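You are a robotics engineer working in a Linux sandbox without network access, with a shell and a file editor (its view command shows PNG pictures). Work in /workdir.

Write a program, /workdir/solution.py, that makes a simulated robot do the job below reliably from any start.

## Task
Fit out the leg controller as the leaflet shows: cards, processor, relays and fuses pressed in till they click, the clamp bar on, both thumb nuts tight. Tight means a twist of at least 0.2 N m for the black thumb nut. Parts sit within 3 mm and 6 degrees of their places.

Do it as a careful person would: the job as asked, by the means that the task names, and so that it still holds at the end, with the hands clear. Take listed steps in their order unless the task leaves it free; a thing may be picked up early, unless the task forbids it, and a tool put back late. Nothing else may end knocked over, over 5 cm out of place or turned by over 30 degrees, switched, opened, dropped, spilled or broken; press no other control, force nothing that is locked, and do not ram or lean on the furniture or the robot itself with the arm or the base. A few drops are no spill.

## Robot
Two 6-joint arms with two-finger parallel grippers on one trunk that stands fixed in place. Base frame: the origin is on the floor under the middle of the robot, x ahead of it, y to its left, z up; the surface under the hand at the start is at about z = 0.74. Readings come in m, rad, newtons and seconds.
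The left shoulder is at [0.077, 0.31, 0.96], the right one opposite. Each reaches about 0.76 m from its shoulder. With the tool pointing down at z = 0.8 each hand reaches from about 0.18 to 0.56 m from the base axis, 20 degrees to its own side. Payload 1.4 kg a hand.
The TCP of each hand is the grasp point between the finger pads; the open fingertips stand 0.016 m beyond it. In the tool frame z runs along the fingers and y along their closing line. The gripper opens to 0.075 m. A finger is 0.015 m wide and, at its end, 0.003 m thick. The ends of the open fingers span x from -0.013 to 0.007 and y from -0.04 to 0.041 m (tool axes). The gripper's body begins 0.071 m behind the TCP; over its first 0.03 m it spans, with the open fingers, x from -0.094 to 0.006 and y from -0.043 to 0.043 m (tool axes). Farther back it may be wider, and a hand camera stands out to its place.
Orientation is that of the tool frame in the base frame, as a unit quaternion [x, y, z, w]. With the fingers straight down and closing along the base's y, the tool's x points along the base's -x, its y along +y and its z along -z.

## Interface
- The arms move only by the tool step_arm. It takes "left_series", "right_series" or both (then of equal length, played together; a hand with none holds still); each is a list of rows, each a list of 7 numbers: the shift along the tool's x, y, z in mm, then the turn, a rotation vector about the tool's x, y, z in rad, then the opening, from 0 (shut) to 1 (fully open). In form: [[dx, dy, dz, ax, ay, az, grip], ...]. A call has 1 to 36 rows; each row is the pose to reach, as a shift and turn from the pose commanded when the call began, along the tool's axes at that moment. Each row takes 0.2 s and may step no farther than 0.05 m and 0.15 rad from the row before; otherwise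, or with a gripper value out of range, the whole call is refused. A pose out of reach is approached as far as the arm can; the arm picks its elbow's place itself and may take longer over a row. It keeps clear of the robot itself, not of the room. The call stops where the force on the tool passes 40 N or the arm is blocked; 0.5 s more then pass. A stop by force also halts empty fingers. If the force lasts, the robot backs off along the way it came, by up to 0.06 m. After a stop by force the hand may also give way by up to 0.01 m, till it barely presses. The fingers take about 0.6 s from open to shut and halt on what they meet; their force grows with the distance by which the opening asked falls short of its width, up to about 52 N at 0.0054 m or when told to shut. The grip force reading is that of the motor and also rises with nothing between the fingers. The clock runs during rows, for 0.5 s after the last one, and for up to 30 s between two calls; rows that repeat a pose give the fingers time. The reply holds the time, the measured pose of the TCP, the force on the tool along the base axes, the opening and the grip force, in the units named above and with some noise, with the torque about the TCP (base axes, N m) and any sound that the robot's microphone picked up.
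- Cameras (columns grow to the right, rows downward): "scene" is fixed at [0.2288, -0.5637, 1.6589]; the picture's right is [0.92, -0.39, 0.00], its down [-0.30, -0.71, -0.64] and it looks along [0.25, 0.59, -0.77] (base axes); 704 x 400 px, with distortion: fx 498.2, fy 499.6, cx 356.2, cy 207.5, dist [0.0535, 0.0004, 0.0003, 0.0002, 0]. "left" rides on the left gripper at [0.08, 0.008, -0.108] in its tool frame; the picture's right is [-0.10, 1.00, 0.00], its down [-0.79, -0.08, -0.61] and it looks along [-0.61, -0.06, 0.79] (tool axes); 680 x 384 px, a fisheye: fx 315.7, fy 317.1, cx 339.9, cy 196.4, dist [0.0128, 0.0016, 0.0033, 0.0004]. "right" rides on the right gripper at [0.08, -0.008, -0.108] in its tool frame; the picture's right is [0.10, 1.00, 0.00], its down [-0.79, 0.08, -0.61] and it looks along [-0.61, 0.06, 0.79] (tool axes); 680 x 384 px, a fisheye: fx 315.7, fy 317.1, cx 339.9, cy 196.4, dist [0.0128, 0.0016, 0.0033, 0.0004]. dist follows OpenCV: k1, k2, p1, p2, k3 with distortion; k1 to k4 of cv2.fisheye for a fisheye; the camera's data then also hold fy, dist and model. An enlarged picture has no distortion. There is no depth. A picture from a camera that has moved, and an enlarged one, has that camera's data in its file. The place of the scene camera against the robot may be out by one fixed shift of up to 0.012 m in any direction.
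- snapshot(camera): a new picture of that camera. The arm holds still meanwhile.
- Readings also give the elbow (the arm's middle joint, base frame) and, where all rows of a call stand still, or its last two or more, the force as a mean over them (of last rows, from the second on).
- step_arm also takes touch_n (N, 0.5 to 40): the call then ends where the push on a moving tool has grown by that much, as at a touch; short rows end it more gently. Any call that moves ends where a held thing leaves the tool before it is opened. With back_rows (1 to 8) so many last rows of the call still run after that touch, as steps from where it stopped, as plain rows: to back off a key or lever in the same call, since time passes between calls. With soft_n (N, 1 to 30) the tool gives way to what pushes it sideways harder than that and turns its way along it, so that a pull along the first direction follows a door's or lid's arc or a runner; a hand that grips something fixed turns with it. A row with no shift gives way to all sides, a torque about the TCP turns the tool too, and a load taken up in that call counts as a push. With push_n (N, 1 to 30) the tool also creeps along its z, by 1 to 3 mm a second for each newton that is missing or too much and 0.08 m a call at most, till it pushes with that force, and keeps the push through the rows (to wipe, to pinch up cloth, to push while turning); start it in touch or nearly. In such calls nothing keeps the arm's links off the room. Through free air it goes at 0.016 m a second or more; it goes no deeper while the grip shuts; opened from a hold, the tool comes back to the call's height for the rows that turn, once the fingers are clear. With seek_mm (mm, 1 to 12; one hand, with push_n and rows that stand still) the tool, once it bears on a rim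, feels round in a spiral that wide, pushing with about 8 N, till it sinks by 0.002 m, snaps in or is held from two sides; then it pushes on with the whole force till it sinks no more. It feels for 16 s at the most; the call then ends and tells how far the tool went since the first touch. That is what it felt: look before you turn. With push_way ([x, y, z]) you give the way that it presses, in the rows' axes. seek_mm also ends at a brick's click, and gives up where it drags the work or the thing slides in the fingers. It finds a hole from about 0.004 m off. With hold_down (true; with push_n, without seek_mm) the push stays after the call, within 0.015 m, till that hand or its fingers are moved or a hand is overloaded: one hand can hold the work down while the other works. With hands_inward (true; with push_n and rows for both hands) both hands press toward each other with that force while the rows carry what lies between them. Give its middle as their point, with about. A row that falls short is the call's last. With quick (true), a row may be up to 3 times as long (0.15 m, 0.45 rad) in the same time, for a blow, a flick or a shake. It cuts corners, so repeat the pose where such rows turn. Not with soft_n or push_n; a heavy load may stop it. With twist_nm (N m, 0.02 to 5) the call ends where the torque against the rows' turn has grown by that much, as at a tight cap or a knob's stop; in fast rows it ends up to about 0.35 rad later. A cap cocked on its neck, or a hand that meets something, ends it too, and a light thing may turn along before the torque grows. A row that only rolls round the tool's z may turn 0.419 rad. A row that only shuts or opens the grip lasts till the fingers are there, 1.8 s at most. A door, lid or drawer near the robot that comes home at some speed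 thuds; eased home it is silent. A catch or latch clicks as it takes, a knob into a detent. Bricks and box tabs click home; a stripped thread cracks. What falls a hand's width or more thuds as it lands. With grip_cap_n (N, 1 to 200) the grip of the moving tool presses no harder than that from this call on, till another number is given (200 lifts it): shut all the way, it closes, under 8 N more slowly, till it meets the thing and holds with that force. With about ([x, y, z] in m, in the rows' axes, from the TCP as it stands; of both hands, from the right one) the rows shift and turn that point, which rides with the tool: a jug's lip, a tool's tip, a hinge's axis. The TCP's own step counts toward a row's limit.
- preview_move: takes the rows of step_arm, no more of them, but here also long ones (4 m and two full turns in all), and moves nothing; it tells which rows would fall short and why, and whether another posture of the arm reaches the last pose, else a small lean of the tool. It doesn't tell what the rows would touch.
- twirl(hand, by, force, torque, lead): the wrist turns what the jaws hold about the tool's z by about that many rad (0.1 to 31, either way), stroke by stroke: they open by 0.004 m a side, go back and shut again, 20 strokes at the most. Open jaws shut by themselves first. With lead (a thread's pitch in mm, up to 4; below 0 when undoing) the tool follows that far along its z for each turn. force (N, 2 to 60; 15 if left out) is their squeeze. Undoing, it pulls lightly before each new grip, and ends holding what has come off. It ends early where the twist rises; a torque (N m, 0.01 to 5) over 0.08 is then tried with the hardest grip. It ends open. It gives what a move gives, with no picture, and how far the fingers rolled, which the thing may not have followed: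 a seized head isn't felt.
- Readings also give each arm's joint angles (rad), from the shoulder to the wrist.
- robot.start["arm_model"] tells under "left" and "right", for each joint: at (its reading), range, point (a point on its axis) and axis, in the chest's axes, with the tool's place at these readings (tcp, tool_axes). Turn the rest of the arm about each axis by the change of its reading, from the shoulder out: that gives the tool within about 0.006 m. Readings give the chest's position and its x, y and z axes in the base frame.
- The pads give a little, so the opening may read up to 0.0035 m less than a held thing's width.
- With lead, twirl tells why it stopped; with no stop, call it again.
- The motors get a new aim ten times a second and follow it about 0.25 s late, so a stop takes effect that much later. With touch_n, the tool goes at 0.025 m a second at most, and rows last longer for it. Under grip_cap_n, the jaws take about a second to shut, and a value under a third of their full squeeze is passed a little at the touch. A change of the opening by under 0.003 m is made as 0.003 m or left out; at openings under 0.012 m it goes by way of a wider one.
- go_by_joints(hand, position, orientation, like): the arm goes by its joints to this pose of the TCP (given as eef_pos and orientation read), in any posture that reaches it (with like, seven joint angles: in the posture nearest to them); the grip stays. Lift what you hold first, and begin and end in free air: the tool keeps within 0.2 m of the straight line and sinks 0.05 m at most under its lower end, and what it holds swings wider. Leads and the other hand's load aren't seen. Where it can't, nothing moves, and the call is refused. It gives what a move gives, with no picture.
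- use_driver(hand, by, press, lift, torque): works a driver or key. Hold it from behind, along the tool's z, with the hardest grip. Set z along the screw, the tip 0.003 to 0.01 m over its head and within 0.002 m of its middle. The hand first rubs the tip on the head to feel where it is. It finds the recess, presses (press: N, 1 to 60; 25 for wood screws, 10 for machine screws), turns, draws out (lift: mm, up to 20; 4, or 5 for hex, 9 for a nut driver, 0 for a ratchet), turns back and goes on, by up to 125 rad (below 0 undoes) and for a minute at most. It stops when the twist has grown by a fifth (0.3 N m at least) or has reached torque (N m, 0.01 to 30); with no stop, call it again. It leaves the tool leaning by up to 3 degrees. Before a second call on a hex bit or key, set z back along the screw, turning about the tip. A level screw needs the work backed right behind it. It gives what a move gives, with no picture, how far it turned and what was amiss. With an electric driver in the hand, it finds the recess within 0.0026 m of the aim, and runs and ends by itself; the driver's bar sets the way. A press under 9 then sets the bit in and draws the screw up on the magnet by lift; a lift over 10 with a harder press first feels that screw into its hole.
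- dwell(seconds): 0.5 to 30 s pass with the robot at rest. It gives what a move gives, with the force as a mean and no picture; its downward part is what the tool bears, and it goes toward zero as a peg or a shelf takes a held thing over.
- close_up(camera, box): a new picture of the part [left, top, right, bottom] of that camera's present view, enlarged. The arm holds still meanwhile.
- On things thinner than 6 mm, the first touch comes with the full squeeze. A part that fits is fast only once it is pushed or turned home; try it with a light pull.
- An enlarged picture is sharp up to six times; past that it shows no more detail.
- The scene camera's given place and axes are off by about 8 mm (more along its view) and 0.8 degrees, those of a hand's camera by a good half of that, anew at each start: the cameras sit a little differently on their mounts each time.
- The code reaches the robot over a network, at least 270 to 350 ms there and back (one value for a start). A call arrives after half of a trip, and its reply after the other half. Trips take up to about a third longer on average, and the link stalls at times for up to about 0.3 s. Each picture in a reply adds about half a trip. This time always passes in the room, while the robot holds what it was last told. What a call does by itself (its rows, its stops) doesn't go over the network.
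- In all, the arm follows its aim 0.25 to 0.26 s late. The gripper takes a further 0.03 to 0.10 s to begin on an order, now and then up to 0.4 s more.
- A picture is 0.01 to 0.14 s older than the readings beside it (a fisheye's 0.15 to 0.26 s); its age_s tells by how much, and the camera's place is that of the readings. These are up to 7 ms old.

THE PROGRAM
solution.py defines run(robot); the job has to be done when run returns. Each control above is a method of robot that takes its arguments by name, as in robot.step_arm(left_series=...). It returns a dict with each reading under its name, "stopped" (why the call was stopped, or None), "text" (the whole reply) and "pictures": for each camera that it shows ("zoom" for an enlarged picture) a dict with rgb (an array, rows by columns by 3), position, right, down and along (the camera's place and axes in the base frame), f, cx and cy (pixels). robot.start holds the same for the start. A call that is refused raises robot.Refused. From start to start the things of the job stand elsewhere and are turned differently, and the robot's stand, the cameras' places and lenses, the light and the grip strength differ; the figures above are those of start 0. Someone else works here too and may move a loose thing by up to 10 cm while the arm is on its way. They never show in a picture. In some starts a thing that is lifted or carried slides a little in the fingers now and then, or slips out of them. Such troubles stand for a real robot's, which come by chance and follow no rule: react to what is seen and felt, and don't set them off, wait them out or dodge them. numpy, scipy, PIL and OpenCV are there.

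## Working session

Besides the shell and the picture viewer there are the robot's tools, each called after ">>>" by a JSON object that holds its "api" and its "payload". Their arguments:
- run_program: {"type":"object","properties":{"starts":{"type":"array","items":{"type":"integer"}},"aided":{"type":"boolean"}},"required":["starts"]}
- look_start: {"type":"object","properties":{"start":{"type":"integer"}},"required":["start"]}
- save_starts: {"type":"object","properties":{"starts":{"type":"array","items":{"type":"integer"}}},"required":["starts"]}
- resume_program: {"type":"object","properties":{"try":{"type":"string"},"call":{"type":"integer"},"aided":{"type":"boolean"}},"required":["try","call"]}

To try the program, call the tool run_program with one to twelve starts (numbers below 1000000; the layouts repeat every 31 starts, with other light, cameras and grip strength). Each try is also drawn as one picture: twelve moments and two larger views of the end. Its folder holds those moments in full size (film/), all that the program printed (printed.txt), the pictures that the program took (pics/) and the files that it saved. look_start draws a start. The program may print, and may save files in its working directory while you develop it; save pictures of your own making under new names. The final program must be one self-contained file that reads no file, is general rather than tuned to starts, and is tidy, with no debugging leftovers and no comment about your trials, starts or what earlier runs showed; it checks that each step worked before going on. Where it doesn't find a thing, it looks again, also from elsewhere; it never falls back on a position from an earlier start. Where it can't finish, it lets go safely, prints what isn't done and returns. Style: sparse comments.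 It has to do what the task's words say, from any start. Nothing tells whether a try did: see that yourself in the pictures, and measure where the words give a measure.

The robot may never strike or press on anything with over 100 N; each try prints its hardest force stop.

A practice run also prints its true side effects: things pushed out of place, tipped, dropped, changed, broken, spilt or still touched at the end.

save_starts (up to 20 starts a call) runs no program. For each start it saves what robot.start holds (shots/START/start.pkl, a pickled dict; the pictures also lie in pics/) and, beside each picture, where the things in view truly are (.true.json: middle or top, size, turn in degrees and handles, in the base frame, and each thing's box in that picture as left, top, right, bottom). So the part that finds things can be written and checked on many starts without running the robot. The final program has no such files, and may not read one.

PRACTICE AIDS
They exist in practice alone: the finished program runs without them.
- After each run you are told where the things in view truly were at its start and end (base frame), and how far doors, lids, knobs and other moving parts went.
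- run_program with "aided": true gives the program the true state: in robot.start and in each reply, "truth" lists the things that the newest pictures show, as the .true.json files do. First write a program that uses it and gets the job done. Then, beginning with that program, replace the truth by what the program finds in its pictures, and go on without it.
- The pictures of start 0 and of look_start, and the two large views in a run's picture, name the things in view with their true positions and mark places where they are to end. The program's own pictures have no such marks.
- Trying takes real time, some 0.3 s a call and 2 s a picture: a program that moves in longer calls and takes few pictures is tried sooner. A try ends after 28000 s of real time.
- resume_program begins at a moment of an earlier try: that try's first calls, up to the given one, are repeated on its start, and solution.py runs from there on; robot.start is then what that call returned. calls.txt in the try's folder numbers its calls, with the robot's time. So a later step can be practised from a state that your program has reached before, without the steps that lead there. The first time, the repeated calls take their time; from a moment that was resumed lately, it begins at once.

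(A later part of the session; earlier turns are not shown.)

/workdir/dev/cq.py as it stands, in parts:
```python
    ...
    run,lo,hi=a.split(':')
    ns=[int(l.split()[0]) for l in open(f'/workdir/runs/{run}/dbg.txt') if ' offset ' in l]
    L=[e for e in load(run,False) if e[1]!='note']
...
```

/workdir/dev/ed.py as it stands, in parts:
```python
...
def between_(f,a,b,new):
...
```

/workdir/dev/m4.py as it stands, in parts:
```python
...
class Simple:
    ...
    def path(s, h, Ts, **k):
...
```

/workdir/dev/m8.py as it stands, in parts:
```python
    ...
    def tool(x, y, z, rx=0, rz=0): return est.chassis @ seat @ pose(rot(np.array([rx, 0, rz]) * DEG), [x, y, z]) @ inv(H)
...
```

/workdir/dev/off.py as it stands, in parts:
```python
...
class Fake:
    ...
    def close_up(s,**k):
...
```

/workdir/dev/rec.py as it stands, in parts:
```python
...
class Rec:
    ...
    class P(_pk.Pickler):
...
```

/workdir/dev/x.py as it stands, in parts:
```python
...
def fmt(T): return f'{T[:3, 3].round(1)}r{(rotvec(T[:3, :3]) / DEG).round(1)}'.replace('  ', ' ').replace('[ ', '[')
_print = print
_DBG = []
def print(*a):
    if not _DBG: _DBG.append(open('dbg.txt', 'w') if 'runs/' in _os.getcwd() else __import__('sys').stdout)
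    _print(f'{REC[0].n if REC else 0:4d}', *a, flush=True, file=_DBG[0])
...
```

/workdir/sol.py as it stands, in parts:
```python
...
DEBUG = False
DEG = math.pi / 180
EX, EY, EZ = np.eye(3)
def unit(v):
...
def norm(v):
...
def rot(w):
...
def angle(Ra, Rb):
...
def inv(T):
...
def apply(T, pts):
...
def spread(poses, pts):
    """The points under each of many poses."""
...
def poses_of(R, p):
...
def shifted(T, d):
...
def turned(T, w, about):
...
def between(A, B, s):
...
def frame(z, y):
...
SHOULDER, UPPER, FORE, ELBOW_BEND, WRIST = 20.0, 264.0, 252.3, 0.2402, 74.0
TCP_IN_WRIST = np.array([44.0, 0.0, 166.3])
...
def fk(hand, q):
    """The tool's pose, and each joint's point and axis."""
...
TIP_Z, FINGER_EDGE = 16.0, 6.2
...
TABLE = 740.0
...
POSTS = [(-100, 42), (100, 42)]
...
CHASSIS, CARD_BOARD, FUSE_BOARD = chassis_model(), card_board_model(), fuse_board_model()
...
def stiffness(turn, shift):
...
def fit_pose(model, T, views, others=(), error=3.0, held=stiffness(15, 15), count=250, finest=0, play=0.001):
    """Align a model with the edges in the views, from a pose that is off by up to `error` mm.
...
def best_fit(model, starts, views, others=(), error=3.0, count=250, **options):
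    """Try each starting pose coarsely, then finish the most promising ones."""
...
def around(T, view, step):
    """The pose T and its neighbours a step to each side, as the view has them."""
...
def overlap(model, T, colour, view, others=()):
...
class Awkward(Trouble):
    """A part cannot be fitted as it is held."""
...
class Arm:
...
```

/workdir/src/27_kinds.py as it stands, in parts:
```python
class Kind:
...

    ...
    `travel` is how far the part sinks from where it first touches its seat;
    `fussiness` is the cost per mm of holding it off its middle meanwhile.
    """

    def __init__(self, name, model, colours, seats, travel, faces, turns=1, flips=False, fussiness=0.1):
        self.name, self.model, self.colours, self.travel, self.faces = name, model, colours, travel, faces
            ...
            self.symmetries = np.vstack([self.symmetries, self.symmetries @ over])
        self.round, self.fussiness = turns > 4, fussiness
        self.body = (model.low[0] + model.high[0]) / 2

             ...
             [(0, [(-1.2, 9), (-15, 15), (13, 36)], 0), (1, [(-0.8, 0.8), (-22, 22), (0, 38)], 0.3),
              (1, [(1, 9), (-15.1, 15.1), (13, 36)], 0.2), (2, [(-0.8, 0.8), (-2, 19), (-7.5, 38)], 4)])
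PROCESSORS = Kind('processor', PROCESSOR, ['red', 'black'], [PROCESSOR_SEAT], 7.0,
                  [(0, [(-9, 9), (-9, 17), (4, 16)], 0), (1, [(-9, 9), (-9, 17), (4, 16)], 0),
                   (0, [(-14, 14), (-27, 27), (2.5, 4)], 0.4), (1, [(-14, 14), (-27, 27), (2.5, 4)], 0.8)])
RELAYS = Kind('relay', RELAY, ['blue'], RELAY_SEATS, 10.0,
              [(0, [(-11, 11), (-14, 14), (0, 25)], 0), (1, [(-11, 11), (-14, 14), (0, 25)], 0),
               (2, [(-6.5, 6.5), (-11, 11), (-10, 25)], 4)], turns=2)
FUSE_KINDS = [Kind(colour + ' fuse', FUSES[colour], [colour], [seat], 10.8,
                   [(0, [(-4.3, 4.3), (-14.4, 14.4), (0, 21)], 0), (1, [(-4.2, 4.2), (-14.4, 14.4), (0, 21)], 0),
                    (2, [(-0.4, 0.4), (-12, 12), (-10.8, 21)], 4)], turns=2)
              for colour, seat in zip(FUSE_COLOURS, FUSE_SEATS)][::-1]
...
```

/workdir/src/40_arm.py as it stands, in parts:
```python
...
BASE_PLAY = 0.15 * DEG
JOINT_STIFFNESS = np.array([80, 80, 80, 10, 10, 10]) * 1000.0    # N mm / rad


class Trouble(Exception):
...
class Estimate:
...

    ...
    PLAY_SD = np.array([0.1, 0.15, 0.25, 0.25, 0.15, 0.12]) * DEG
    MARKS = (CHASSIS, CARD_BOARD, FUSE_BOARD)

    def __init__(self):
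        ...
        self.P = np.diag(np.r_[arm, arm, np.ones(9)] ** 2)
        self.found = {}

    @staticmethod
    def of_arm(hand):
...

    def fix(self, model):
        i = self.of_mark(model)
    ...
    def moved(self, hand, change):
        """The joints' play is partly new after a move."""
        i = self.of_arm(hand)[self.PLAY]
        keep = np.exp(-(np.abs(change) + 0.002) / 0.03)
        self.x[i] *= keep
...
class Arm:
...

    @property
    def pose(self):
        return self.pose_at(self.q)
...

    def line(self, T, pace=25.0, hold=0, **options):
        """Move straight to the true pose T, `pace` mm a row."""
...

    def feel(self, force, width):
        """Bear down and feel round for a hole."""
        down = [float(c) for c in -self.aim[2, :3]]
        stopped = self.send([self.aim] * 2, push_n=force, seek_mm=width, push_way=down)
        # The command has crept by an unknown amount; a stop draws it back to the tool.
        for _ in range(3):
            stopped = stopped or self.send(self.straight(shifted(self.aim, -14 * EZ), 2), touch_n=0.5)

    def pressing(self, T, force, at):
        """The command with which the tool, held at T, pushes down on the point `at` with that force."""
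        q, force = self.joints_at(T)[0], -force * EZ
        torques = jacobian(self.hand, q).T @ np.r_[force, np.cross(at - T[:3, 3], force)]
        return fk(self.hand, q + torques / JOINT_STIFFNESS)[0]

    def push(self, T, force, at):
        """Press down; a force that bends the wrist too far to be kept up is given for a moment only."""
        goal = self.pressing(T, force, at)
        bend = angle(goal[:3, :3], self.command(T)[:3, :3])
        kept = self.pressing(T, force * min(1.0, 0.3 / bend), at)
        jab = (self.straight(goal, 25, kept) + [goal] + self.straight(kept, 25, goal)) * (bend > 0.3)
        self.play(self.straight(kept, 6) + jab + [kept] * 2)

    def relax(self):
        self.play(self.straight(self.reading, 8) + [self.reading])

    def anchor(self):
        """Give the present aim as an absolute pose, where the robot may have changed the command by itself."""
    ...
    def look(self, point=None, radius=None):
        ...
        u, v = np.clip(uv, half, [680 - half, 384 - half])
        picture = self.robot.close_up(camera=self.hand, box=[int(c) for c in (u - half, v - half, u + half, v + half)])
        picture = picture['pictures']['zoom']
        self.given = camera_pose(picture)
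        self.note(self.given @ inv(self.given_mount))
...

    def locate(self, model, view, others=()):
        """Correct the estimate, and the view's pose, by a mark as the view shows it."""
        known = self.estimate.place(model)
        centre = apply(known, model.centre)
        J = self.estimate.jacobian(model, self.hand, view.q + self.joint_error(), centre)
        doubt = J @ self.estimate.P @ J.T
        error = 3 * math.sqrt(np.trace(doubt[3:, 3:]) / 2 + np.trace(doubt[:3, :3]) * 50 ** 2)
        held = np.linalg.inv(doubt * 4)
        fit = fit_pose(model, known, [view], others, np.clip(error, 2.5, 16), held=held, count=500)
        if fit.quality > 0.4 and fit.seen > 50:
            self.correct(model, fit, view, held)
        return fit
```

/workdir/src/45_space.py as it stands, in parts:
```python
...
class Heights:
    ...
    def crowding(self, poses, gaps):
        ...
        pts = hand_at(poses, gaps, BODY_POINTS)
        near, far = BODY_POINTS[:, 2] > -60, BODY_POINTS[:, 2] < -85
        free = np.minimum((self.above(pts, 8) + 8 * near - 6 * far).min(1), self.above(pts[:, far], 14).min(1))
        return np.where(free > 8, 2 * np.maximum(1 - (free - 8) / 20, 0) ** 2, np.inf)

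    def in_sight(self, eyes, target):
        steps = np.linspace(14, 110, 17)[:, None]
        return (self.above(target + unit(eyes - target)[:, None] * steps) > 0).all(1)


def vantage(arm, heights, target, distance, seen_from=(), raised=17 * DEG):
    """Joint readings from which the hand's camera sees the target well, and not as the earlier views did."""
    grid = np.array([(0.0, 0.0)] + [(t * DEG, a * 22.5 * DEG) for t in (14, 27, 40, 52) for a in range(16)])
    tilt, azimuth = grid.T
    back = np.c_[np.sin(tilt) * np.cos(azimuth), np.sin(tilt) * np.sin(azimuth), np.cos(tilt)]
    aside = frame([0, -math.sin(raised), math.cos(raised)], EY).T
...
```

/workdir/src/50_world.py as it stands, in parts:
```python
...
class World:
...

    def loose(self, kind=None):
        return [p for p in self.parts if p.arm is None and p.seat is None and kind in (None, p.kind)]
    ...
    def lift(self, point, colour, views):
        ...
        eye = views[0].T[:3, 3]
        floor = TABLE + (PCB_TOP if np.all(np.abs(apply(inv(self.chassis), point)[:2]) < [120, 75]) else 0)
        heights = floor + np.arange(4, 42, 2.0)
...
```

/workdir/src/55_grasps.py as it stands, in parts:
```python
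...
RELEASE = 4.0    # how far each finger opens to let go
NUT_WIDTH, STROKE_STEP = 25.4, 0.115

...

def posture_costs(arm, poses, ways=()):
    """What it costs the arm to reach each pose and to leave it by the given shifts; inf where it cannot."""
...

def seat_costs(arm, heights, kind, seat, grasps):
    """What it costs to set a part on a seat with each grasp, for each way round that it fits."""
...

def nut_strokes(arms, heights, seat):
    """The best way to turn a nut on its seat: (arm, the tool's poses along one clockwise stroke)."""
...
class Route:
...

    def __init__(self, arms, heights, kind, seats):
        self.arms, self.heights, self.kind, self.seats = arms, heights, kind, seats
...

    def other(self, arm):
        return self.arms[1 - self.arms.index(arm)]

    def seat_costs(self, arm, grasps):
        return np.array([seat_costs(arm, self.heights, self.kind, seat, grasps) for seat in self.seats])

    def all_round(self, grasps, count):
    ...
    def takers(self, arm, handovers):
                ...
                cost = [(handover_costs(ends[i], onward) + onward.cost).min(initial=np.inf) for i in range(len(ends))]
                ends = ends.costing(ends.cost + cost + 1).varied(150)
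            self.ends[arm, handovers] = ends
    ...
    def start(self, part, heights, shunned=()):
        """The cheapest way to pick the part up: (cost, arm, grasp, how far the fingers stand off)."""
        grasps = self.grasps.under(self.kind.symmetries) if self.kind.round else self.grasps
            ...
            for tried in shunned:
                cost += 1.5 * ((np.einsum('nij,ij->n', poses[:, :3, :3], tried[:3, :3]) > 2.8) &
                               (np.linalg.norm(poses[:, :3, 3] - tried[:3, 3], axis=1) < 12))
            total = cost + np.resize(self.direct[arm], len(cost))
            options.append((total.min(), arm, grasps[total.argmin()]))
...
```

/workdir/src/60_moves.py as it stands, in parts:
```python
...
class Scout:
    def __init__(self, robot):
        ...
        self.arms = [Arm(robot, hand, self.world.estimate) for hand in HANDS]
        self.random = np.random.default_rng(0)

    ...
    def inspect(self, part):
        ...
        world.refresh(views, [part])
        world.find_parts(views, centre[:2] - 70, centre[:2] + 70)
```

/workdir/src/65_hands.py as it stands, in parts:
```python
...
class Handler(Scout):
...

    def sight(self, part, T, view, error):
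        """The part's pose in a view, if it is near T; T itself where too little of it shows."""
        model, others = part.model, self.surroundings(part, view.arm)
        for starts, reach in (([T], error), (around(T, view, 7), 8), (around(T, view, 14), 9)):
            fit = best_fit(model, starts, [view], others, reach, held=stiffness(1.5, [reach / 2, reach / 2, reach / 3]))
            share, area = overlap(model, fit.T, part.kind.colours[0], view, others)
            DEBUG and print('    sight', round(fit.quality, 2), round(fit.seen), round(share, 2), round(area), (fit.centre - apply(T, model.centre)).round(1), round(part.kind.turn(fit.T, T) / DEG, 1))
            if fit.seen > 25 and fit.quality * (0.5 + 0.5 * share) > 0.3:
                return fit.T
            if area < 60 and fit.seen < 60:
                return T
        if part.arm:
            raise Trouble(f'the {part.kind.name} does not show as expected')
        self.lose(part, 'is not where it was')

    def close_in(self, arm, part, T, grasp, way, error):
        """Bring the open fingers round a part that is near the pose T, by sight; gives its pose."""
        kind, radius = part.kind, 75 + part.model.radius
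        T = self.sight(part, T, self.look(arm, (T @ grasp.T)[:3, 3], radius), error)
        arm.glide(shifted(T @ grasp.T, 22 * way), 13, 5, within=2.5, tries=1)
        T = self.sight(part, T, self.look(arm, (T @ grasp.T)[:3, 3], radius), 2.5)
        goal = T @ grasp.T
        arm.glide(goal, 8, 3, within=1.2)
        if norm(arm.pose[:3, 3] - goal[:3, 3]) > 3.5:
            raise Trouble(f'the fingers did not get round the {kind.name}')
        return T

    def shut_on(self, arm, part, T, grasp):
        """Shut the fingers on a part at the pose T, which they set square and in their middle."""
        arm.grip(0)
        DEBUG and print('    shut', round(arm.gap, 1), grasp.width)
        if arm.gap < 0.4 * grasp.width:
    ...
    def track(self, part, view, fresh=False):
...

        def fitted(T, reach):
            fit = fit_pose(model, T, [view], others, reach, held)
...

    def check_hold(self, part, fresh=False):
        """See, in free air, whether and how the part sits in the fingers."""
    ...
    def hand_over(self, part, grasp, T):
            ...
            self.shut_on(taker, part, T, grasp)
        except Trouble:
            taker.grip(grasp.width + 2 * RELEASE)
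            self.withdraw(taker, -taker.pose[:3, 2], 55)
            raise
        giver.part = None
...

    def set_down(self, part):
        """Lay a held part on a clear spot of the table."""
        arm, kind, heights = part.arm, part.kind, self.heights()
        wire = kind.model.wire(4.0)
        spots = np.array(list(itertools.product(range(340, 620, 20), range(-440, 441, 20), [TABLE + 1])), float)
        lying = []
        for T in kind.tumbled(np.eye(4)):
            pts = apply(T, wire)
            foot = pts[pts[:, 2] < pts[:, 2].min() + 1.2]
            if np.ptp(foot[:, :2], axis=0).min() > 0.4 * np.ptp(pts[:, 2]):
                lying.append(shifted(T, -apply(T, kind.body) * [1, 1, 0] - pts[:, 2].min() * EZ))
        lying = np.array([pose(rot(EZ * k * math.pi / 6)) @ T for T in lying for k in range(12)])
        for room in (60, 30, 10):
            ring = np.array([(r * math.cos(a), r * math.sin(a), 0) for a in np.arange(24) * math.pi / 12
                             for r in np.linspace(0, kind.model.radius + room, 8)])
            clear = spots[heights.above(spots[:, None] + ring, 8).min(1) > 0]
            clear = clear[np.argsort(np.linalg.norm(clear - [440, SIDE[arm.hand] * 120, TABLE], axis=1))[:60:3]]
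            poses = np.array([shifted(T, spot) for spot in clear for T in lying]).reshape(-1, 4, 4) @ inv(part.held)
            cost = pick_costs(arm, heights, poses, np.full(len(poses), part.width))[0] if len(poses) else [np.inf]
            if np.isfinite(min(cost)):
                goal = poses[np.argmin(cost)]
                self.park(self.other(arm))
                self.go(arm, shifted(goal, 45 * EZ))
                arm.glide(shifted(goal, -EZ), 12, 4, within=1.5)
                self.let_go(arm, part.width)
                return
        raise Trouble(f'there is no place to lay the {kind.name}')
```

```bash
cd /workdir; export OMP_NUM_THREADS=1 OPENBLAS_NUM_THREADS=1; rm -rf old/src_c; cp -r src old/src_c; cat > tmp/e1.py <<'E'
import sys; sys.path.insert(0,'/workdir')
from dev.ed import *
# estimate: errors wander with posture
sub('40_arm.py','''        """The joints' play is partly new after a move."""
        i = self.of_arm(hand)[self.PLAY]
''','''        """After a move the joints' play is partly new, and the arm bends a little otherwise."""
        i = self.of_arm(hand)[:self.SHIFT.stop]
        self.P[i, i] += self.BEND_SD ** 2 * min(np.abs(change).max(), 1.0)
        i = self.of_arm(hand)[self.PLAY]
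''')
sub('40_arm.py','''    MARKS = (''','''    BEND_SD = np.r_[np.array([0.05, 0.1, 0.1, 0.2, 0.15, 0.1]) * DEG, 1.0, 1.0, 1.2]
    MARKS = (''')
between_('40_arm.py','    def line(self','    @property\n    def empty','')
between_('40_arm.py','    def feel(self','    def relax','''    def feel(self, force, width):
        """Bear down and feel round for a hole."""
        aim = self.aim
        if self.send([aim] * 2, push_n=force, seek_mm=width, push_way=[float(c) for c in -aim[2, :3]]):
            return
        # The command has crept down by an unknown amount; a stop draws it back up to the tool.
        for _ in range(3):
            if self.send(self.straight(shifted(self.aim, -14 * EZ), 2), touch_n=0.5):
                break
        if self.adrift:
            self.aim = shifted(aim, (self.reading[2, 3] - aim[2, 3]) * EZ)

    def pressing(self, T, force, at):
        """The command with which the tool, held at T, pushes down on the point `at` with that force."""
        q, force = self.joints_at(T)[0], -force * EZ
        torques = jacobian(self.hand, q).T @ np.r_[force, np.cross(at - T[:3, 3], force)]
        return fk(self.hand, q + torques / JOINT_STIFFNESS)[0]

    def push(self, T, force, at):
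        """Press down with that force, or with as much of it as the wrist bears; gives whether it was all."""
        bend = angle(self.pressing(T, force, at)[:3, :3], self.command(T)[:3, :3])
        goal = self.pressing(T, force * min(1.0, MOST_BEND / bend), at)
        self.play(self.straight(goal, 6) + [goal] * 2)
        return bend <= MOST_BEND

''')
sub('40_arm.py','''JOINT_STIFFNESS = np.array([80, 80, 80, 10, 10, 10]) * 1000.0    # N mm / rad
''','''JOINT_STIFFNESS = np.array([80, 80, 80, 10, 10, 10]) * 1000.0    # N mm / rad
MOST_BEND = 0.31    # rad; a tool that trails its command by more counts as blocked
''')
sub('40_arm.py','''        picture = self.robot.close_up(camera=self.hand, box=[int(c) for c in (u - half, v - half, u + half, v + half)])
        picture = picture['pictures']['zoom']
''','''        reply = self.robot.close_up(camera=self.hand, box=[int(c) for c in (u - half, v - half, u + half, v + half)])
        self.heard += str(reply.get('heard') or '')
        picture = reply['pictures']['zoom']
''')
between_('40_arm.py','    def locate(self',None,'''    def locate(self, model, view, others=()):
        """Correct the estimate, and the view's pose, by a mark as the view shows it."""
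        known = self.estimate.place(model)
        centre = apply(known, model.centre)
        J = self.estimate.jacobian(model, self.hand, view.q + self.joint_error(), centre)
        doubt = J @ self.estimate.P @ J.T
        error = 3 * math.sqrt(np.trace(doubt[3:, 3:]) / 2 + np.trace(doubt[:3, :3]) * 50 ** 2)
        held = np.linalg.inv(doubt * 4)
        fit = fit_pose(model, known, [view], others, np.clip(error, 2.5, 16), held=held, count=500)
        if fit.quality < 0.45 and fit.seen > 100 and self.touched:
            starts = [shifted(known, [x, y, 0]) for x in (-14, -7, 0, 7, 14) for y in (-14, -7, 0, 7, 14)]
            pushed = best_fit(model, starts, [view], others, 6, held=stiffness([0.4, 0.4, 3], [6, 6, 1.5]), count=400)
            DEBUG and print('      pushed?', round(fit.quality, 2), round(pushed.quality, 2), (pushed.centre - centre).round(1))
            if pushed.quality > max(fit.quality + 0.1, 0.42) and pushed.seen > 100:
                self.estimate.loosen(model, 12, 3)
                self.correct(model, pushed, view)
                return pushed
        if fit.quality > (0.28 if model is CHASSIS else 0.4) and fit.seen > 50:
            self.correct(model, fit, view, held)
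        return fit
''')
sub('40_arm.py',"if fit.quality < 0.45 and fit.seen > 100 and self.touched:","if model is CHASSIS and fit.quality < 0.45 and fit.seen > 100 and self.estimate.touched:")
sub('40_arm.py','''        self.found = {}
''','''        self.found = {}
        self.touched = False
''')
sub('40_arm.py','''    def fix(self, model):''','''    def touch(self):
        """Work on the chassis may have shifted it."""
        self.touched = True
        self.loosen(CHASSIS, 0.5, 0.15)

    def fix(self, model):''')
# more room for the heel and the camera
between_('45_space.py','        near, far = BODY_POINTS','    def in_sight','''        near, far = BODY_POINTS[:, 2] > -60, BODY_POINTS[:, 2] < -85
        free = np.minimum((self.above(pts, 8) + 5 * near - 6 * far).min(1), self.above(pts[:, far], 14).min(1) - 4)
        return np.where(free > 8, 2.5 * np.maximum(1 - (free - 8) / 22, 0) ** 2, np.inf)

    def settled(self, model, T):
        """The pose T raised or lowered till the model rests on what is under it."""
        wire = model.wire(2.0)
        pts = apply(T, wire)
        afloat = self.above(pts).min()
        beside = [self.above(pts[wire[:, 2] >= 0] + d) for d in 3 * np.array([EX, -EX, EY, -EY])]
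        sunk = -min(np.max(beside, axis=0).min(), pts[:, 2].min() - TABLE)
        return shifted(T, EZ * (sunk if 0 < sunk < 6 else -afloat if 0 < afloat < 8 else 0))

''')
sub('60_moves.py','''        world.find_parts(views, centre[:2] - 70, centre[:2] + 70)''','''        world.find_parts(views, centre[:2] - 70, centre[:2] + 70)
        part.T = self.heights(part).settled(part.model, part.T)''')
between_('55_grasps.py','def seat_costs(','def nut_strokes','''def lean_costs(poses):
    lean = 1 + poses[:, 2, 2]
    return 3 * lean + 12 * lean ** 2


def view_costs(heights, poses, target):
    """What it costs that the camera has a flat or hidden view of a point from each tool pose."""
    eyes = spread(poses, [EYE])[:, 0]
    return np.interp(unit(eyes - target)[:, 2], [0.14, 0.39, 0.6], [3, 0.5, 0]) + 1.2 * ~heights.in_sight(eyes, target)


def seat_costs(arm, heights, kind, seat, grasps, slack=0.0):
    """What it costs to set a part on a seat with each grasp, for each way round that it fits.

    With `slack`, the fingers need only take the part to that far above its seat.
    """
    seat = shifted(seat, slack * EZ)
    poses = (seat @ kind.symmetries[:, None] @ grasps.T).reshape(-1, 4, 4)
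    widths = np.tile(grasps.width, len(kind.symmetries))
    cost = np.full(len(poses), np.inf)
    i = np.flatnonzero(poses[:, 2, 2] < 0.05)
    cost[i] = posture_costs(arm, poses[i], [EZ * (kind.travel + 25), 35 * way_up(poses[i])]) + lean_costs(poses[i])
    cost[i[heights.above(hand_at(poses[i], widths[i], TIP_POINTS)).min(1, initial=0) < 0]] = np.inf
    i = np.flatnonzero(np.isfinite(cost))
    cost[i] += heights.crowding(poses[i], widths[i] + 2 * RELEASE)
    play = np.minimum(heights.room(poses[i], widths[i] + 2 * RELEASE) + 1, heights.room(poses[i], widths[i]))
    over = heights.above(hand_at(poses[i], widths[i], FINGER_POINTS)).min(1, initial=np.inf)
    cost[i] += np.where((play > 0) & (over > 1.5), np.interp(play, [1, 2, 3, 5], [2.5, 1, 0.4, 0]), np.inf)
    cost[i] += np.interp(over, [1.5, 3, 5], [1.2, 0.4, 0])
    if kind is BARS:
        cost += np.tile(blindness(grasps.T), len(kind.symmetries))
    else:
        landed = (kind.travel + 6) * EZ
        cost[i] += view_costs(heights, poses_of(poses[i, :3, :3], poses[i, :3, 3] + landed), seat[:3, 3] + landed)
    return cost.reshape(len(kind.symmetries), -1) + grasps.cost + grasps.lever * kind.fussiness


def fingertip_pose(arms, heights, point):
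    """The best way to press down on a point with the shut fingers: (arm, the tool's pose)."""
    R = np.array([rot(EZ * turn) @ rot(EY * lean) @ rot(EX * side) @ DOWN for turn in np.arange(24) * 15 * DEG
                  for lean in np.arange(-45, 46, 7.5) * DEG for side in (0, -0.25, 0.25)])
    tips = np.c_[0.35 - 5.85 * np.clip(8 * R[:, 2, 0], -1, 1), np.zeros(len(R)), np.full(len(R), TIP_Z)]
    poses = poses_of(R, point - np.einsum('nij,nj->ni', R, tips))
    wrists = spread(poses, [-TCP_IN_WRIST - [0, 0, WRIST]])[:, 0]
    cost = heights.crowding(poses, 0) + lean_costs(poses) + np.linalg.norm((wrists - point)[:, :2], axis=1) / 60
    cost[heights.above(hand_at(poses, 0, FINGER_POINTS), 2).min(1) < 2] = np.inf
    costs = np.array([cost + posture_costs(arm, poses, [35 * EZ]) for arm in arms])
    if np.isinf(costs.min()):
        raise Trouble('a part cannot be pressed from above')
    k, i = np.unravel_index(costs.argmin(), costs.shape)
    return arms[k], poses[i]


''')
sub('55_grasps.py',"NUT_WIDTH, STROKE_STEP","EYE = (80.0, 0.0, -108.0)\nNUT_WIDTH, STROKE_STEP")
sub('55_grasps.py','''    def seat_costs(self, arm, grasps):
        return np.array([seat_costs(arm, self.heights, self.kind, seat, grasps) for seat in self.seats])
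''','''    def seat_costs(self, arm, grasps, slack=0.0):
        return np.array([seat_costs(arm, self.heights, self.kind, seat, grasps, slack) for seat in self.seats])
''')
between_('55_grasps.py','    def __init__(self, arms, heights, kind, seats):','    def other(self','''    def __init__(self, arms, heights, kind, seats, failed=()):
        self.arms, self.heights, self.kind, self.seats, self.failed = arms, heights, kind, seats, failed
        self.grasps = grasps_of(kind)
        self.direct = {arm: self.seat_costs(arm, self.grasps).min((0, 1)) + self.shunning(arm, self.grasps)
                       for arm in arms}
        self.ends = {}

    def shunning(self, arm, grasps):
        """What it costs that grasps are like those with which this arm has failed."""
        cost = np.zeros(len(grasps))
        for hand, T in self.failed:
            cost += 2.0 * (hand == arm.hand) * alike(grasps.T, self.kind.symmetries @ T)
        return cost

''')
sub('55_grasps.py','''def posture_costs(''','''def alike(poses, others):
    """Which poses are nearly the same as one of the others."""
    return ((np.einsum('nij,kij->nk', poses[:, :3, :3], others[:, :3, :3]) > 2.85) &
            (np.linalg.norm(poses[:, None, :3, 3] - others[:, :3, 3], axis=2) < 12)).any(1)


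def posture_costs(''')
sub('55_grasps.py','''                cost += 1.5 * ((np.einsum('nij,ij->n', poses[:, :3, :3], tried[:3, :3]) > 2.8) &
                               (np.linalg.norm(poses[:, :3, 3] - tried[:3, 3], axis=1) < 12))
''','''                cost += 1.5 * alike(poses, tried[None])
''')
sub('55_grasps.py',"ends = ends.costing(ends.cost + cost + 1).varied(150)","ends = ends.costing(ends.cost + cost + 1 + self.shunning(arm, ends)).varied(150)")
sub('55_grasps.py','"""The cheapest way to pick the part up: (cost, arm, grasp, how far the fingers stand off)."""','"""The cheapest way to pick the part up: (cost, arm, grasp)."""')
# sight, closing in, tracking
between_('65_hands.py','    def sight(self','    def shut_on','''    def sight(self, part, T, view, error):
        """The part's pose in a view, if it is near T; T itself where too little of it shows."""
        model, others = part.model, self.surroundings(part, view.arm)
        turn = 0.7 if part.arm else [0.25, 0.25, 1.5]
        for starts, reach in (([T], error), (around(T, view, 7), 8), (around(T, view, 14), 9)):
            fit = best_fit(model, starts, [view], others, reach, held=stiffness(turn, [reach / 2, reach / 2, reach / 3]))
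            share, area = overlap(model, fit.T, part.kind.colours[0], view, others)
            DEBUG and print('    sight', round(fit.quality, 2), round(fit.seen), round(share, 2), round(area), (fit.centre - apply(T, model.centre)).round(1), round(part.kind.turn(fit.T, T) / DEG, 1))
            if fit.seen > 10 and fit.quality * (0.5 + 0.5 * share) > 0.3:
                return between(T, fit.T, min(fit.seen / 30, 1))
            if area < 60 and fit.seen < 60:
                return T
        if part.arm:
            raise Trouble(f'the {part.kind.name} does not show as expected')
        self.lose(part, 'is not where it was')

    def close_in(self, arm, part, T, grasp, way, error):
        """Bring the open fingers round a part that is near the pose T, by sight; gives its pose."""
        kind, radius = part.kind, 75 + part.model.radius
        T = self.sight(part, T, self.look(arm, (T @ grasp.T)[:3, 3], radius), error)
        arm.glide(shifted(T @ grasp.T, 22 * way), 13, 5, within=2.5, tries=1)
        T = self.sight(part, T, self.look(arm, (T @ grasp.T)[:3, 3], radius), 2.5)
        goal = T @ grasp.T
        arm.glide(goal, 8, 3, within=1.2)
        miss = arm.pose[:3, 3] - goal[:3, 3]
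        DEBUG and print('    miss', (miss @ goal[:3, :3]).round(1))
        if norm(miss) > 4.5:
            raise Trouble(f'the fingers did not get round the {kind.name}')
        return T

''')
between_('65_hands.py','        def fitted(T, reach):','    def check_hold','''        def fitted(T, reach, held):
            fit = fit_pose(model, T, [view], others, reach, held)
            return self.world.score(part.kind, fit, others), fit

        unmoved, first = fitted(part.pose, 1.2, stiffness(0.5, 0.3))
        score, fit = fitted(part.pose, 2.5, held)
        if score < 0.35:
            starts = [shifted(turned(part.pose, y * a * DEG, tool[:3, 3] + 8 * z), d)
                      for a in (0, -18, 18) for d in (0, -7 * x, 7 * x, -7 * z, 7 * z)]
            slid = max((fitted(start, 5, held) for start in starts), key=lambda found: found[0])
            if slid[0] > max(1.3 * score + 0.06, 0.3):
                score, fit = slid
        better = score > max(unmoved + (0 if fresh else 0.06 + 3 / (first.seen + 1)), 0.15)
        DEBUG and print('    hold', round(unmoved, 2), round(score, 2), round(fit.seen), fmt(inv(part.pose) @ fit.T) if better else '', round(part.arm.gap, 1))
        if better:
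            part.held = inv(tool) @ fit.T
        return max(score, unmoved)

''')
sub('65_hands.py','''        except Trouble:
            taker.grip(grasp.width + 2 * RELEASE)
''','''        except Trouble:
            self.failed[part.kind].append((taker.hand, grasp.T))
            taker.grip(grasp.width + 2 * RELEASE)
''')
sub('60_moves.py','''        self.random = ''','''        self.failed = {kind: [] for kind in KINDS}
        self.random = ''')
between_('65_hands.py','    def set_down',None,'''    def set_down(self, part):
        """Lay a held part on a clear spot of the table, on a side that it stays on if that can be."""
        arm, kind, heights = part.arm, part.kind, self.heights()
        wire = kind.model.wire(4.0)
        spots = np.array(list(itertools.product(range(360, 620, 20), range(-440, 441, 20), [TABLE + 1])), float)
        lying, shaky = [], []
        for way in kind.tumbled(np.eye(4)) + [pose(DOWN) @ part.held]:
            pts = apply(way, wire)
            foot = pts[pts[:, 2] < pts[:, 2].min() + 1.2]
            T = shifted(way, -apply(way, kind.body) * [1, 1, 0] - pts[:, 2].min() * EZ)
            lying += [pose(rot(EZ * k * math.pi / 6)) @ T for k in range(12)]
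            shaky += [np.ptp(foot[:, :2], axis=0).min() < 0.25 * np.ptp(pts[:, 2])] * 12
        for room, lift in itertools.product((60, 30, 10), (0, 5, 10)):
            ring = np.array([(r * math.cos(a), r * math.sin(a), 0) for a in np.arange(24) * math.pi / 12
                             for r in np.linspace(0, kind.model.radius + room, 8)])
            clear = spots[heights.above(spots[:, None] + ring, 8).min(1) > 0]
            clear = clear[np.argsort(np.linalg.norm(clear - [440, SIDE[arm.hand] * 120, TABLE], axis=1))[:60:3]]
            if len(clear):
                poses = np.array([shifted(T, spot + lift * EZ) for spot in clear for T in lying]) @ inv(part.held)
                cost = pick_costs(arm, heights, poses, np.full(len(poses), part.width))[0] + 4 * np.tile(shaky, len(clear))
                if np.isfinite(cost.min()):
                    goal = poses[cost.argmin()]
                    self.park(self.other(arm))
                    self.go(arm, shifted(goal, 45 * EZ))
                    arm.glide(shifted(goal, -EZ), 12, 4, within=1.5)
                    self.let_go(arm, part.width)
                    return
        raise Trouble(f'there is no place to lay the {kind.name}')
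''')
E
python3 tmp/e1.py; grep -n "def tumbled" -A10 src/27_kinds.py | head -3
```

```text
28:    def tumbled(self, T):
29-        """The other ways that the body can lie in the same place."""
30-        out = []Traceback (most recent call last):
  File "/workdir/tmp/e1.py", line 99, in <module>
    between_('55_grasps.py','def seat_costs(','def nut_strokes','''def lean_costs(poses):
    ~~~~~~~~^^^^^^^^^^^^^^^^^^^^^^^^^^^^^^^^^^^^^^^^^^^^^^^^^^^^^^^^^^^^^^^^^^^^^^^^^^^^^
        lean = 1 + poses[:, 2, 2]
        ^^^^^^^^^^^^^^^^^^^^^^^^^
    ...<50 lines>...
    
    
    ''')
    ^^^^
  File "/workdir/dev/ed.py", line 6, in between_
    s=open(f).read(); assert s.count(a)==1,(f,a,s.count(a)); i=s.index(a); j=len(s) if b is None else s.index(b,i+1)
                             ^^^^^^^^^^^^^
AssertionError: ('/workdir/src/55_grasps.py', 'def seat_costs(', 2)
```

```bash
cd /workdir; export OMP_NUM_THREADS=1 OPENBLAS_NUM_THREADS=1; cp old/src_c/*.py src/; sed -i "s/between_('55_grasps.py','def seat_costs(','def nut_strokes'/between_('55_grasps.py','def seat_costs(arm','def nut_strokes'/" tmp/e1.py; python3 tmp/e1.py; cat > src/70_job.py <<'E'
# ---------------------------------------------------------------- the job

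class Fitter(Handler):
    def free_seats(self, kind):
        taken = [p.seat[:3, 3] for p in self.world.parts if p.seat is not None]
        return [seat for seat in kind.seats if all(norm(seat[:3, 3] - t) > 1 for t in taken)]

    def route(self, part, seats):
        return Route(self.arms, self.heights(part), part.kind, [self.world.chassis @ seat for seat in seats],
                     self.failed[part.kind])

    def choose(self, kind):
        """The loose part of that kind that is to be fitted next, looked at closely."""
        world = self.world
        for _ in range(2):
            if not world.loose(kind):
                self.survey(wander=50)
        if not world.loose(kind):
            raise Trouble(f'no {kind.name} was found')
        part = min(world.loose(kind), key=lambda p: (not world.over_chassis(p.centre), len(p.tried), -p.centre[2]))
        self.inspect(part)
        return part

    def fetch(self, part, seats):
        heights = self.heights(part)
        part.T = heights.settled(part.model, part.T)
        cost, arm, grasp = self.route(part, seats).start(part, heights, part.tried)
        DEBUG and print('  plan', part.kind.name, round(cost, 1), arm and (arm.hand, fmt(grasp.T), float(grasp.width), fmt(part.T @ grasp.T)))
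        if arm is None:
            part.tried.append(np.eye(4))
            raise Trouble(f'the {part.kind.name} cannot be gripped')
        self.pick(part, arm, grasp)

    def bring(self, part, seats):
        """Hand the part on till it is held so that it can go onto a seat; gives that seat."""
        kind = part.kind
        route = self.route(part, seats)
        for _ in range(8):
            T = inv(part.held)
            lever = norm((T[:3, 3] + 8 * T[:3, 2])[:2] * (1 - T[:2, 1] ** 2))
            hold = Grasps(T[None], *np.array([[part.width], [0], [lever], [0]]))
            direct = np.minimum(route.seat_costs(part.arm, hold), route.seat_costs(part.arm, hold, 3) + 2)[:, :, 0]
            direct += route.shunning(part.arm, hold)
            cost, _, grasp, place = route.handover(part.arm, hold, direct.min())
            DEBUG and print('  bring', part.arm.hand, round(direct.min(), 1), round(cost, 1), grasp is not None and (fmt(grasp.T), fmt(place)))
            if grasp is not None:
                self.hand_over(part, grasp, place)
            elif np.isfinite(cost):
                i, k = np.unravel_index(direct.argmin(), direct.shape)
                return seats[i] @ kind.symmetries[k]
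            else:
                break
        raise Awkward(f'the {kind.name} is held awkwardly')

    def tool_at(self, part, seat, offset):
        return self.world.chassis @ seat @ pose(None, offset) @ inv(part.held)

    def to_seat(self, part, seat):
        """The part's pose in its seat's frame."""
        return part.kind.nearest(inv(self.world.chassis @ seat) @ part.pose, np.eye(4))

    def stands_in(self, part, seat):
        T = self.to_seat(part, seat)
        return norm(T[:2, 3]) < 3.5 and -4 < T[2, 3] < part.kind.travel - 1.5 and angle(T[:3, :3], np.eye(3)) < 10 * DEG

    def watch(self, part, seat, track=True):
        """Look how the held part stands to its seat; gives its offset."""
        if part.arm.empty:
            self.lose(part, 'has left the fingers')
        view = self.look(part.arm, apply(self.world.chassis @ seat, [0, 0, 10]), 80 + part.model.radius)
        if track:
            self.track(part, view)
        DEBUG and print('    offset', fmt(self.to_seat(part, seat)))
        return self.to_seat(part, seat)[:3, 3]

    def hover(self, part, seat):
        self.park(self.other(part.arm))
        self.go(part.arm, self.tool_at(part, seat, [0, 0, part.kind.travel + 25]))
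        self.watch(part, seat)

    def land(self, part, seat, aside):
        """Lower the part to just over its seat's mouth."""
        arm, top = part.arm, part.kind.travel
        arm.glide(self.tool_at(part, seat, [*aside, top + 10]), 9, 4, within=2.5, tries=1)
        self.watch(part, seat)
        arm.glide(self.tool_at(part, seat, [*aside, top + 2]), 4.5, 2, within=1.5)
        self.world.estimate.touch()
        DEBUG and print('    landed', fmt(self.to_seat(part, seat)), aside)

    def bear(self, part, seat, offset, force):
        part.arm.push(self.tool_at(part, seat, offset), force, (self.world.chassis @ seat)[:3, 3])

    def lift_off(self, part, seat):
        """Raise the part from its seat; False if the seat holds on to it."""
        part.arm.relax()
        x, y, _ = self.to_seat(part, seat)[:3, 3]
        return part.arm.glide(self.tool_at(part, seat, [x, y, part.kind.travel + 14]), 6, 3, tries=0)

    def enter(self, part, seat, aside):
        """Bear on the part, and feel round if need be; gives whether it has sunk into its slots."""
        arm, top = part.arm, part.kind.travel
        for feeling in (False, True):
            self.bear(part, seat, [*aside, top - 2], 8)
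            if feeling:
                arm.feel(10, 3 if part.kind is PROCESSORS else 4)
            else:
                arm.relax()
            *off, height = self.watch(part, seat, track=False)
            if 'snap' in arm.heard or (norm(off) < 5 and -4 < height < top - (1.5 if feeling else 2.5)):
                return True
            if norm(off) > 6:
                break
        return False

    def press(self, arm, T, at):
        """Push harder and harder till a click is heard; gives whether it was."""
        for force in (12, 15, 18, 21, 25, 30):
            try:
                if 'snap' in arm.heard or not arm.push(T, force, at):
                    break
            except Trouble:
                break
            DEBUG and print('    press', force, fmt(inv(T) @ arm.pose), arm.force, round(angle(arm.aim[:3, :3], arm.reading[:3, :3]), 2))
        arm.relax()
        return 'snap' in arm.heard

    def plug_in(self, part, seat):
        """Set the part into its slots and press it; gives whether it has clicked."""
        arm, aside = part.arm, np.zeros(2)
        arm.heard = ''
        for _ in range(3):
            self.land(part, seat, aside)
            if self.enter(part, seat, aside):
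                if self.press(arm, self.tool_at(part, seat, [0, 0, 1]), (self.world.chassis @ seat)[:3, 3]):
                    return True
                self.watch(part, seat)
                if self.stands_in(part, seat):
                    return False
            if not self.lift_off(part, seat):
                return False
            aside = self.random.uniform(-1.2, 1.2, 2)
        self.failed[part.kind].append((arm.hand, inv(part.held)))
        raise Trouble(f'the {part.kind.name} does not find its slots')

    def push_home(self, part, seat):
        """Press a part that stands in its slots with the shut fingertips; gives whether it has clicked."""
        rise = max(self.to_seat(part, seat)[2, 3], 0)
        crown = apply(self.world.chassis @ seat, part.kind.crown)
        arm, T = fingertip_pose(self.arms, self.heights(part), crown)
        self.park(self.other(arm))
        arm.opening, arm.heard = 0.0, ''
        self.go(arm, shifted(T, (rise + 30) * EZ))
        for height, stride in ((12, 9), (2, 5)):
            self.look(arm, crown, 100)
            arm.glide(shifted(T, (rise + height) * EZ), stride, 3, within=2)
        self.world.estimate.touch()
        arm.push(shifted(T, rise * EZ), 8, crown)
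        clicked = self.press(arm, shifted(T, EZ), crown)
        self.withdraw(arm, EZ, 35)
        return clicked

    def lay_bar(self, part, seat):
        """Put the bar down over both studs."""
        arm = part.arm
        for aside in (0, 0, 2.5, -2.5, 5, -5):
            self.land(part, seat, [aside, 0])
            arm.feel(8, 3)
            height = self.watch(part, seat)[2]
            if 3 < height < part.kind.travel - 4:
                self.bear(part, seat, [0, 0, 0], 6)
                height = self.watch(part, seat)[2]
                arm.relax()
            ends = apply(self.to_seat(part, seat), [(x, 0, 0) for x, _ in POSTS])
            if height < 3.5 and ends[:, 2].max() < 9:
                return
            self.withdraw(arm, EZ, part.kind.travel + 22 - min(ends[:, 2]))
        self.failed[BARS].append((arm.hand, inv(part.held)))
        raise Trouble('the clamp bar does not go over the studs')

    def start_nut(self, part, seat):
        """Slip a nut over the end of its stud."""
        arm, aside = part.arm, np.zeros(2)
        for _ in range(4):
            self.land(part, seat, aside)
            self.bear(part, seat, [*aside, part.kind.travel - 2], 5)
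            arm.feel(8, 3)
            *off, height = self.watch(part, seat, track=False)
            if (norm(off) < 3.5 and 0 < height < part.kind.travel - 2.5) or not self.lift_off(part, seat):
                return
            aside = self.random.uniform(-1.2, 1.2, 2)
        self.failed[NUTS].append((arm.hand, inv(part.held)))
        raise Trouble('the thumb nut does not go onto its stud')

    def tighten(self, part, seat):
        return False

    def finish(self, part, seats):
        """Bring home a part that has been left standing in one of the seats; gives whether it is home now."""
        kind = part.kind
        for seat in seats:
            DEBUG and norm(self.to_seat(part, seat)[:3, 3]) < 30 and print('  stands', fmt(self.to_seat(part, seat)))
            if self.stands_in(part, seat):
                if kind is BARS:
                    home = np.abs(apply(self.to_seat(part, seat), [(x, 0, 0) for x, _ in POSTS])[:, 2]).max() < 4
                elif kind is NUTS:
                    home = self.tighten(part, seat)
                else:
                    home = self.push_home(part, seat)
                    if not home:
                        self.inspect(part)
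                        home = norm(self.to_seat(part, seat)[:3, 3]) < 1.5
                part.seat = seat if home else None
        return part.seat is not None

    def fit(self, kind):
        """Put one part of that kind in its place."""
        seats = self.free_seats(kind)
        part = next((arm.part for arm in self.arms if arm.part), None) or self.choose(kind)
        if not part.arm:
            if self.finish(part, seats):
                return
            self.fetch(part, seats)
        seat = self.bring(part, seats)
        self.hover(part, seat)
        clicked = {BARS: self.lay_bar, NUTS: self.start_nut}.get(kind, self.plug_in)(part, seat)
        if clicked:
            part.seat = seat
        self.let_go(part.arm, part.width)
        if not clicked:
            self.inspect(part)
            if not self.finish(part, seats):
                raise Trouble(f'the {kind.name} is not home')

    def regain(self, trouble):
        """Bring the hands into free air and find out how things stand."""
        for arm in self.arms:
            arm.relax()
            if not arm.part and arm.opening < arm.gap - 1:
                arm.grip(arm.gap + 2 * RELEASE)
            if self.clearances(arm, self.heights(), [arm.q, arm.q])[0].min() < 12:
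                self.withdraw(arm, EZ if arm.part else way_up(arm.pose), 40)
                arm.play([arm.aim] * 2)
        if isinstance(trouble, Lost):
            self.search_near(trouble.point, 110)
        for part in [arm.part for arm in self.arms if arm.part]:
            if isinstance(trouble, Awkward):
                self.set_down(part)
            else:
                self.check_hold(part)

    def persist(self, action, *args):
        """Do a step, and try again after whatever goes wrong."""
        trouble = None
        for _ in range(12):
            try:
                if trouble:
                    self.regain(trouble)
                return action(*args)
            except (Trouble, self.robot.Refused) as error:
                DEBUG and print('TROUBLE', type(error).__name__, error)
                trouble = error
        raise trouble
E
cat > tmp/e2.py <<'E'
import sys; sys.path.insert(0,'/workdir')
from dev.ed import *
sub('60_moves.py','''
        part.T = self.heights(part).settled(part.model, part.T)''','')
sub('50_world.py','''    def loose(self''','''    def over_chassis(self, point):
        return bool(np.all(np.abs(apply(inv(self.chassis), point)[:2]) < [120, 75]))

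    def loose(self''')
sub('50_world.py',"PCB_TOP if np.all(np.abs(apply(inv(self.chassis), point)[:2]) < [120, 75]) else 0","PCB_TOP if self.over_chassis(point) else 0")
sub('27_kinds.py','''    `fussiness` is the cost per mm of holding it off its middle meanwhile.
''','''    `fussiness` is the cost per mm of holding it off its middle meanwhile; `crown` is where to press it.
''')
sub('27_kinds.py',"turns=1, flips=False, fussiness=0.1):","crown=None, turns=1, flips=False, fussiness=0.1):")
sub('27_kinds.py',"self.round, self.fussiness = turns > 4, fussiness","self.round, self.fussiness, self.crown = turns > 4, fussiness, crown")
sub('27_kinds.py',"(-7.5, 38)], 4)])","(-7.5, 38)], 4)], (2, 0, 38))")
sub('27_kinds.py',"(2.5, 4)], 0.8)])","(2.5, 4)], 0.8)], (0, 0, 16))")
sub('27_kinds.py',"(-10, 25)], 4)], turns=2)","(-10, 25)], 4)], (0, 0, 25), turns=2)")
sub('27_kinds.py',"(-10.8, 21)], 4)], turns=2)","(-10.8, 21)], 4)], (0, 0, 21), turns=2)")
E
python3 tmp/e2.py; python3 build.py; cat dev/feas.py; cat dev/nutfeas.py
```

```text
from dev.off import *
import json,pickle
class A0(Arm):
    def __init__(s,hand): s.hand=hand; s.estimate=Estimate(); s.slack=0
arms=[A0(h) for h in HANDS]
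for k in KINDS:
    t=time.time(); g=grasps_of(k); print(k.name,len(g),len(np.unique(g.sort)),np.bincount(g.sort//48000),round(time.time()-t,1))
for s in range(31):
    T=json.load(open(f'shots/{s}/pics/000_scene.true.json')); T=T if isinstance(T,list) else T['things']
    c=[t for t in T if 'chassis' in t['name']]
    if not c: print(s,'none'); continue
    c=c[0]; C=pose(rot(EZ*c['yaw']*DEG),[c['centre'][0]*1000,c['centre'][1]*1000,TABLE]); things=[(CHASSIS,C)]; out=[]; t=time.time()
    for k in KINDS:
        for seat in k.seats:
            H=Heights(things); g=grasps_of(k); r=[]
            for a in arms:
                cost=seat_costs(a,H,k,C@seat,g); i=np.unravel_index(cost.argmin(),cost.shape)
                r.append((cost[i],math.acos(np.clip(-(C@seat@k.symmetries[i[0]]@g.T[i[1]])[2,2],-1,1))/DEG))
            out.append('/'.join('-' if not np.isfinite(x[0]) else f'{x[0]:.0f}' for x in r)+f'@{min(r)[1]:.0f}')
            things.append((k.model,C@seat))
    print(s,C[:2,3].round(),c['yaw'],' '.join(out),round(time.time()-t))
from dev.re import *
import json
r,d=state('029_start0',96); F=d['F']
for a in F.arms: a.part=None
F.world.estimate.x[:36]=0
for s in range(31):
    t=json.load(open(glob.glob(f'/workdir/shots/{s}/**/*scene*.true.json',recursive=True)[0]))
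    t=t if isinstance(t,list) else t['things']
    c=[x for x in t if 'chassis' in x['name']][0]
    C=pose(rot(EZ*c['yaw']*DEG),[c['centre'][0]*1000,c['centre'][1]*1000,TABLE])
    things=[(CHASSIS,C),(BAR,C@BARS.seats[0])]+[(CARD,C@S) for S in CARDS.seats]+[(RELAY,C@S) for S in RELAYS.seats]+[(k.model,C@k.seats[0]) for k in FUSE_KINDS]
    out=[]
    for i,S in enumerate(NUTS.seats):
        arm,P=nut_strokes(F.arms,Heights(things+[(NUT,C@NUTS.seats[1-i])]),C@S)
        out.append(f'{(C@S)[:2,3].round()} '+(f'{arm.hand[0]} lean {math.acos(-P[0][2,2])/DEG:.0f} range {(len(P)-1)*STROKE_STEP:.1f}' if arm else 'NONE'))
    print(s,' | '.join(out))
```

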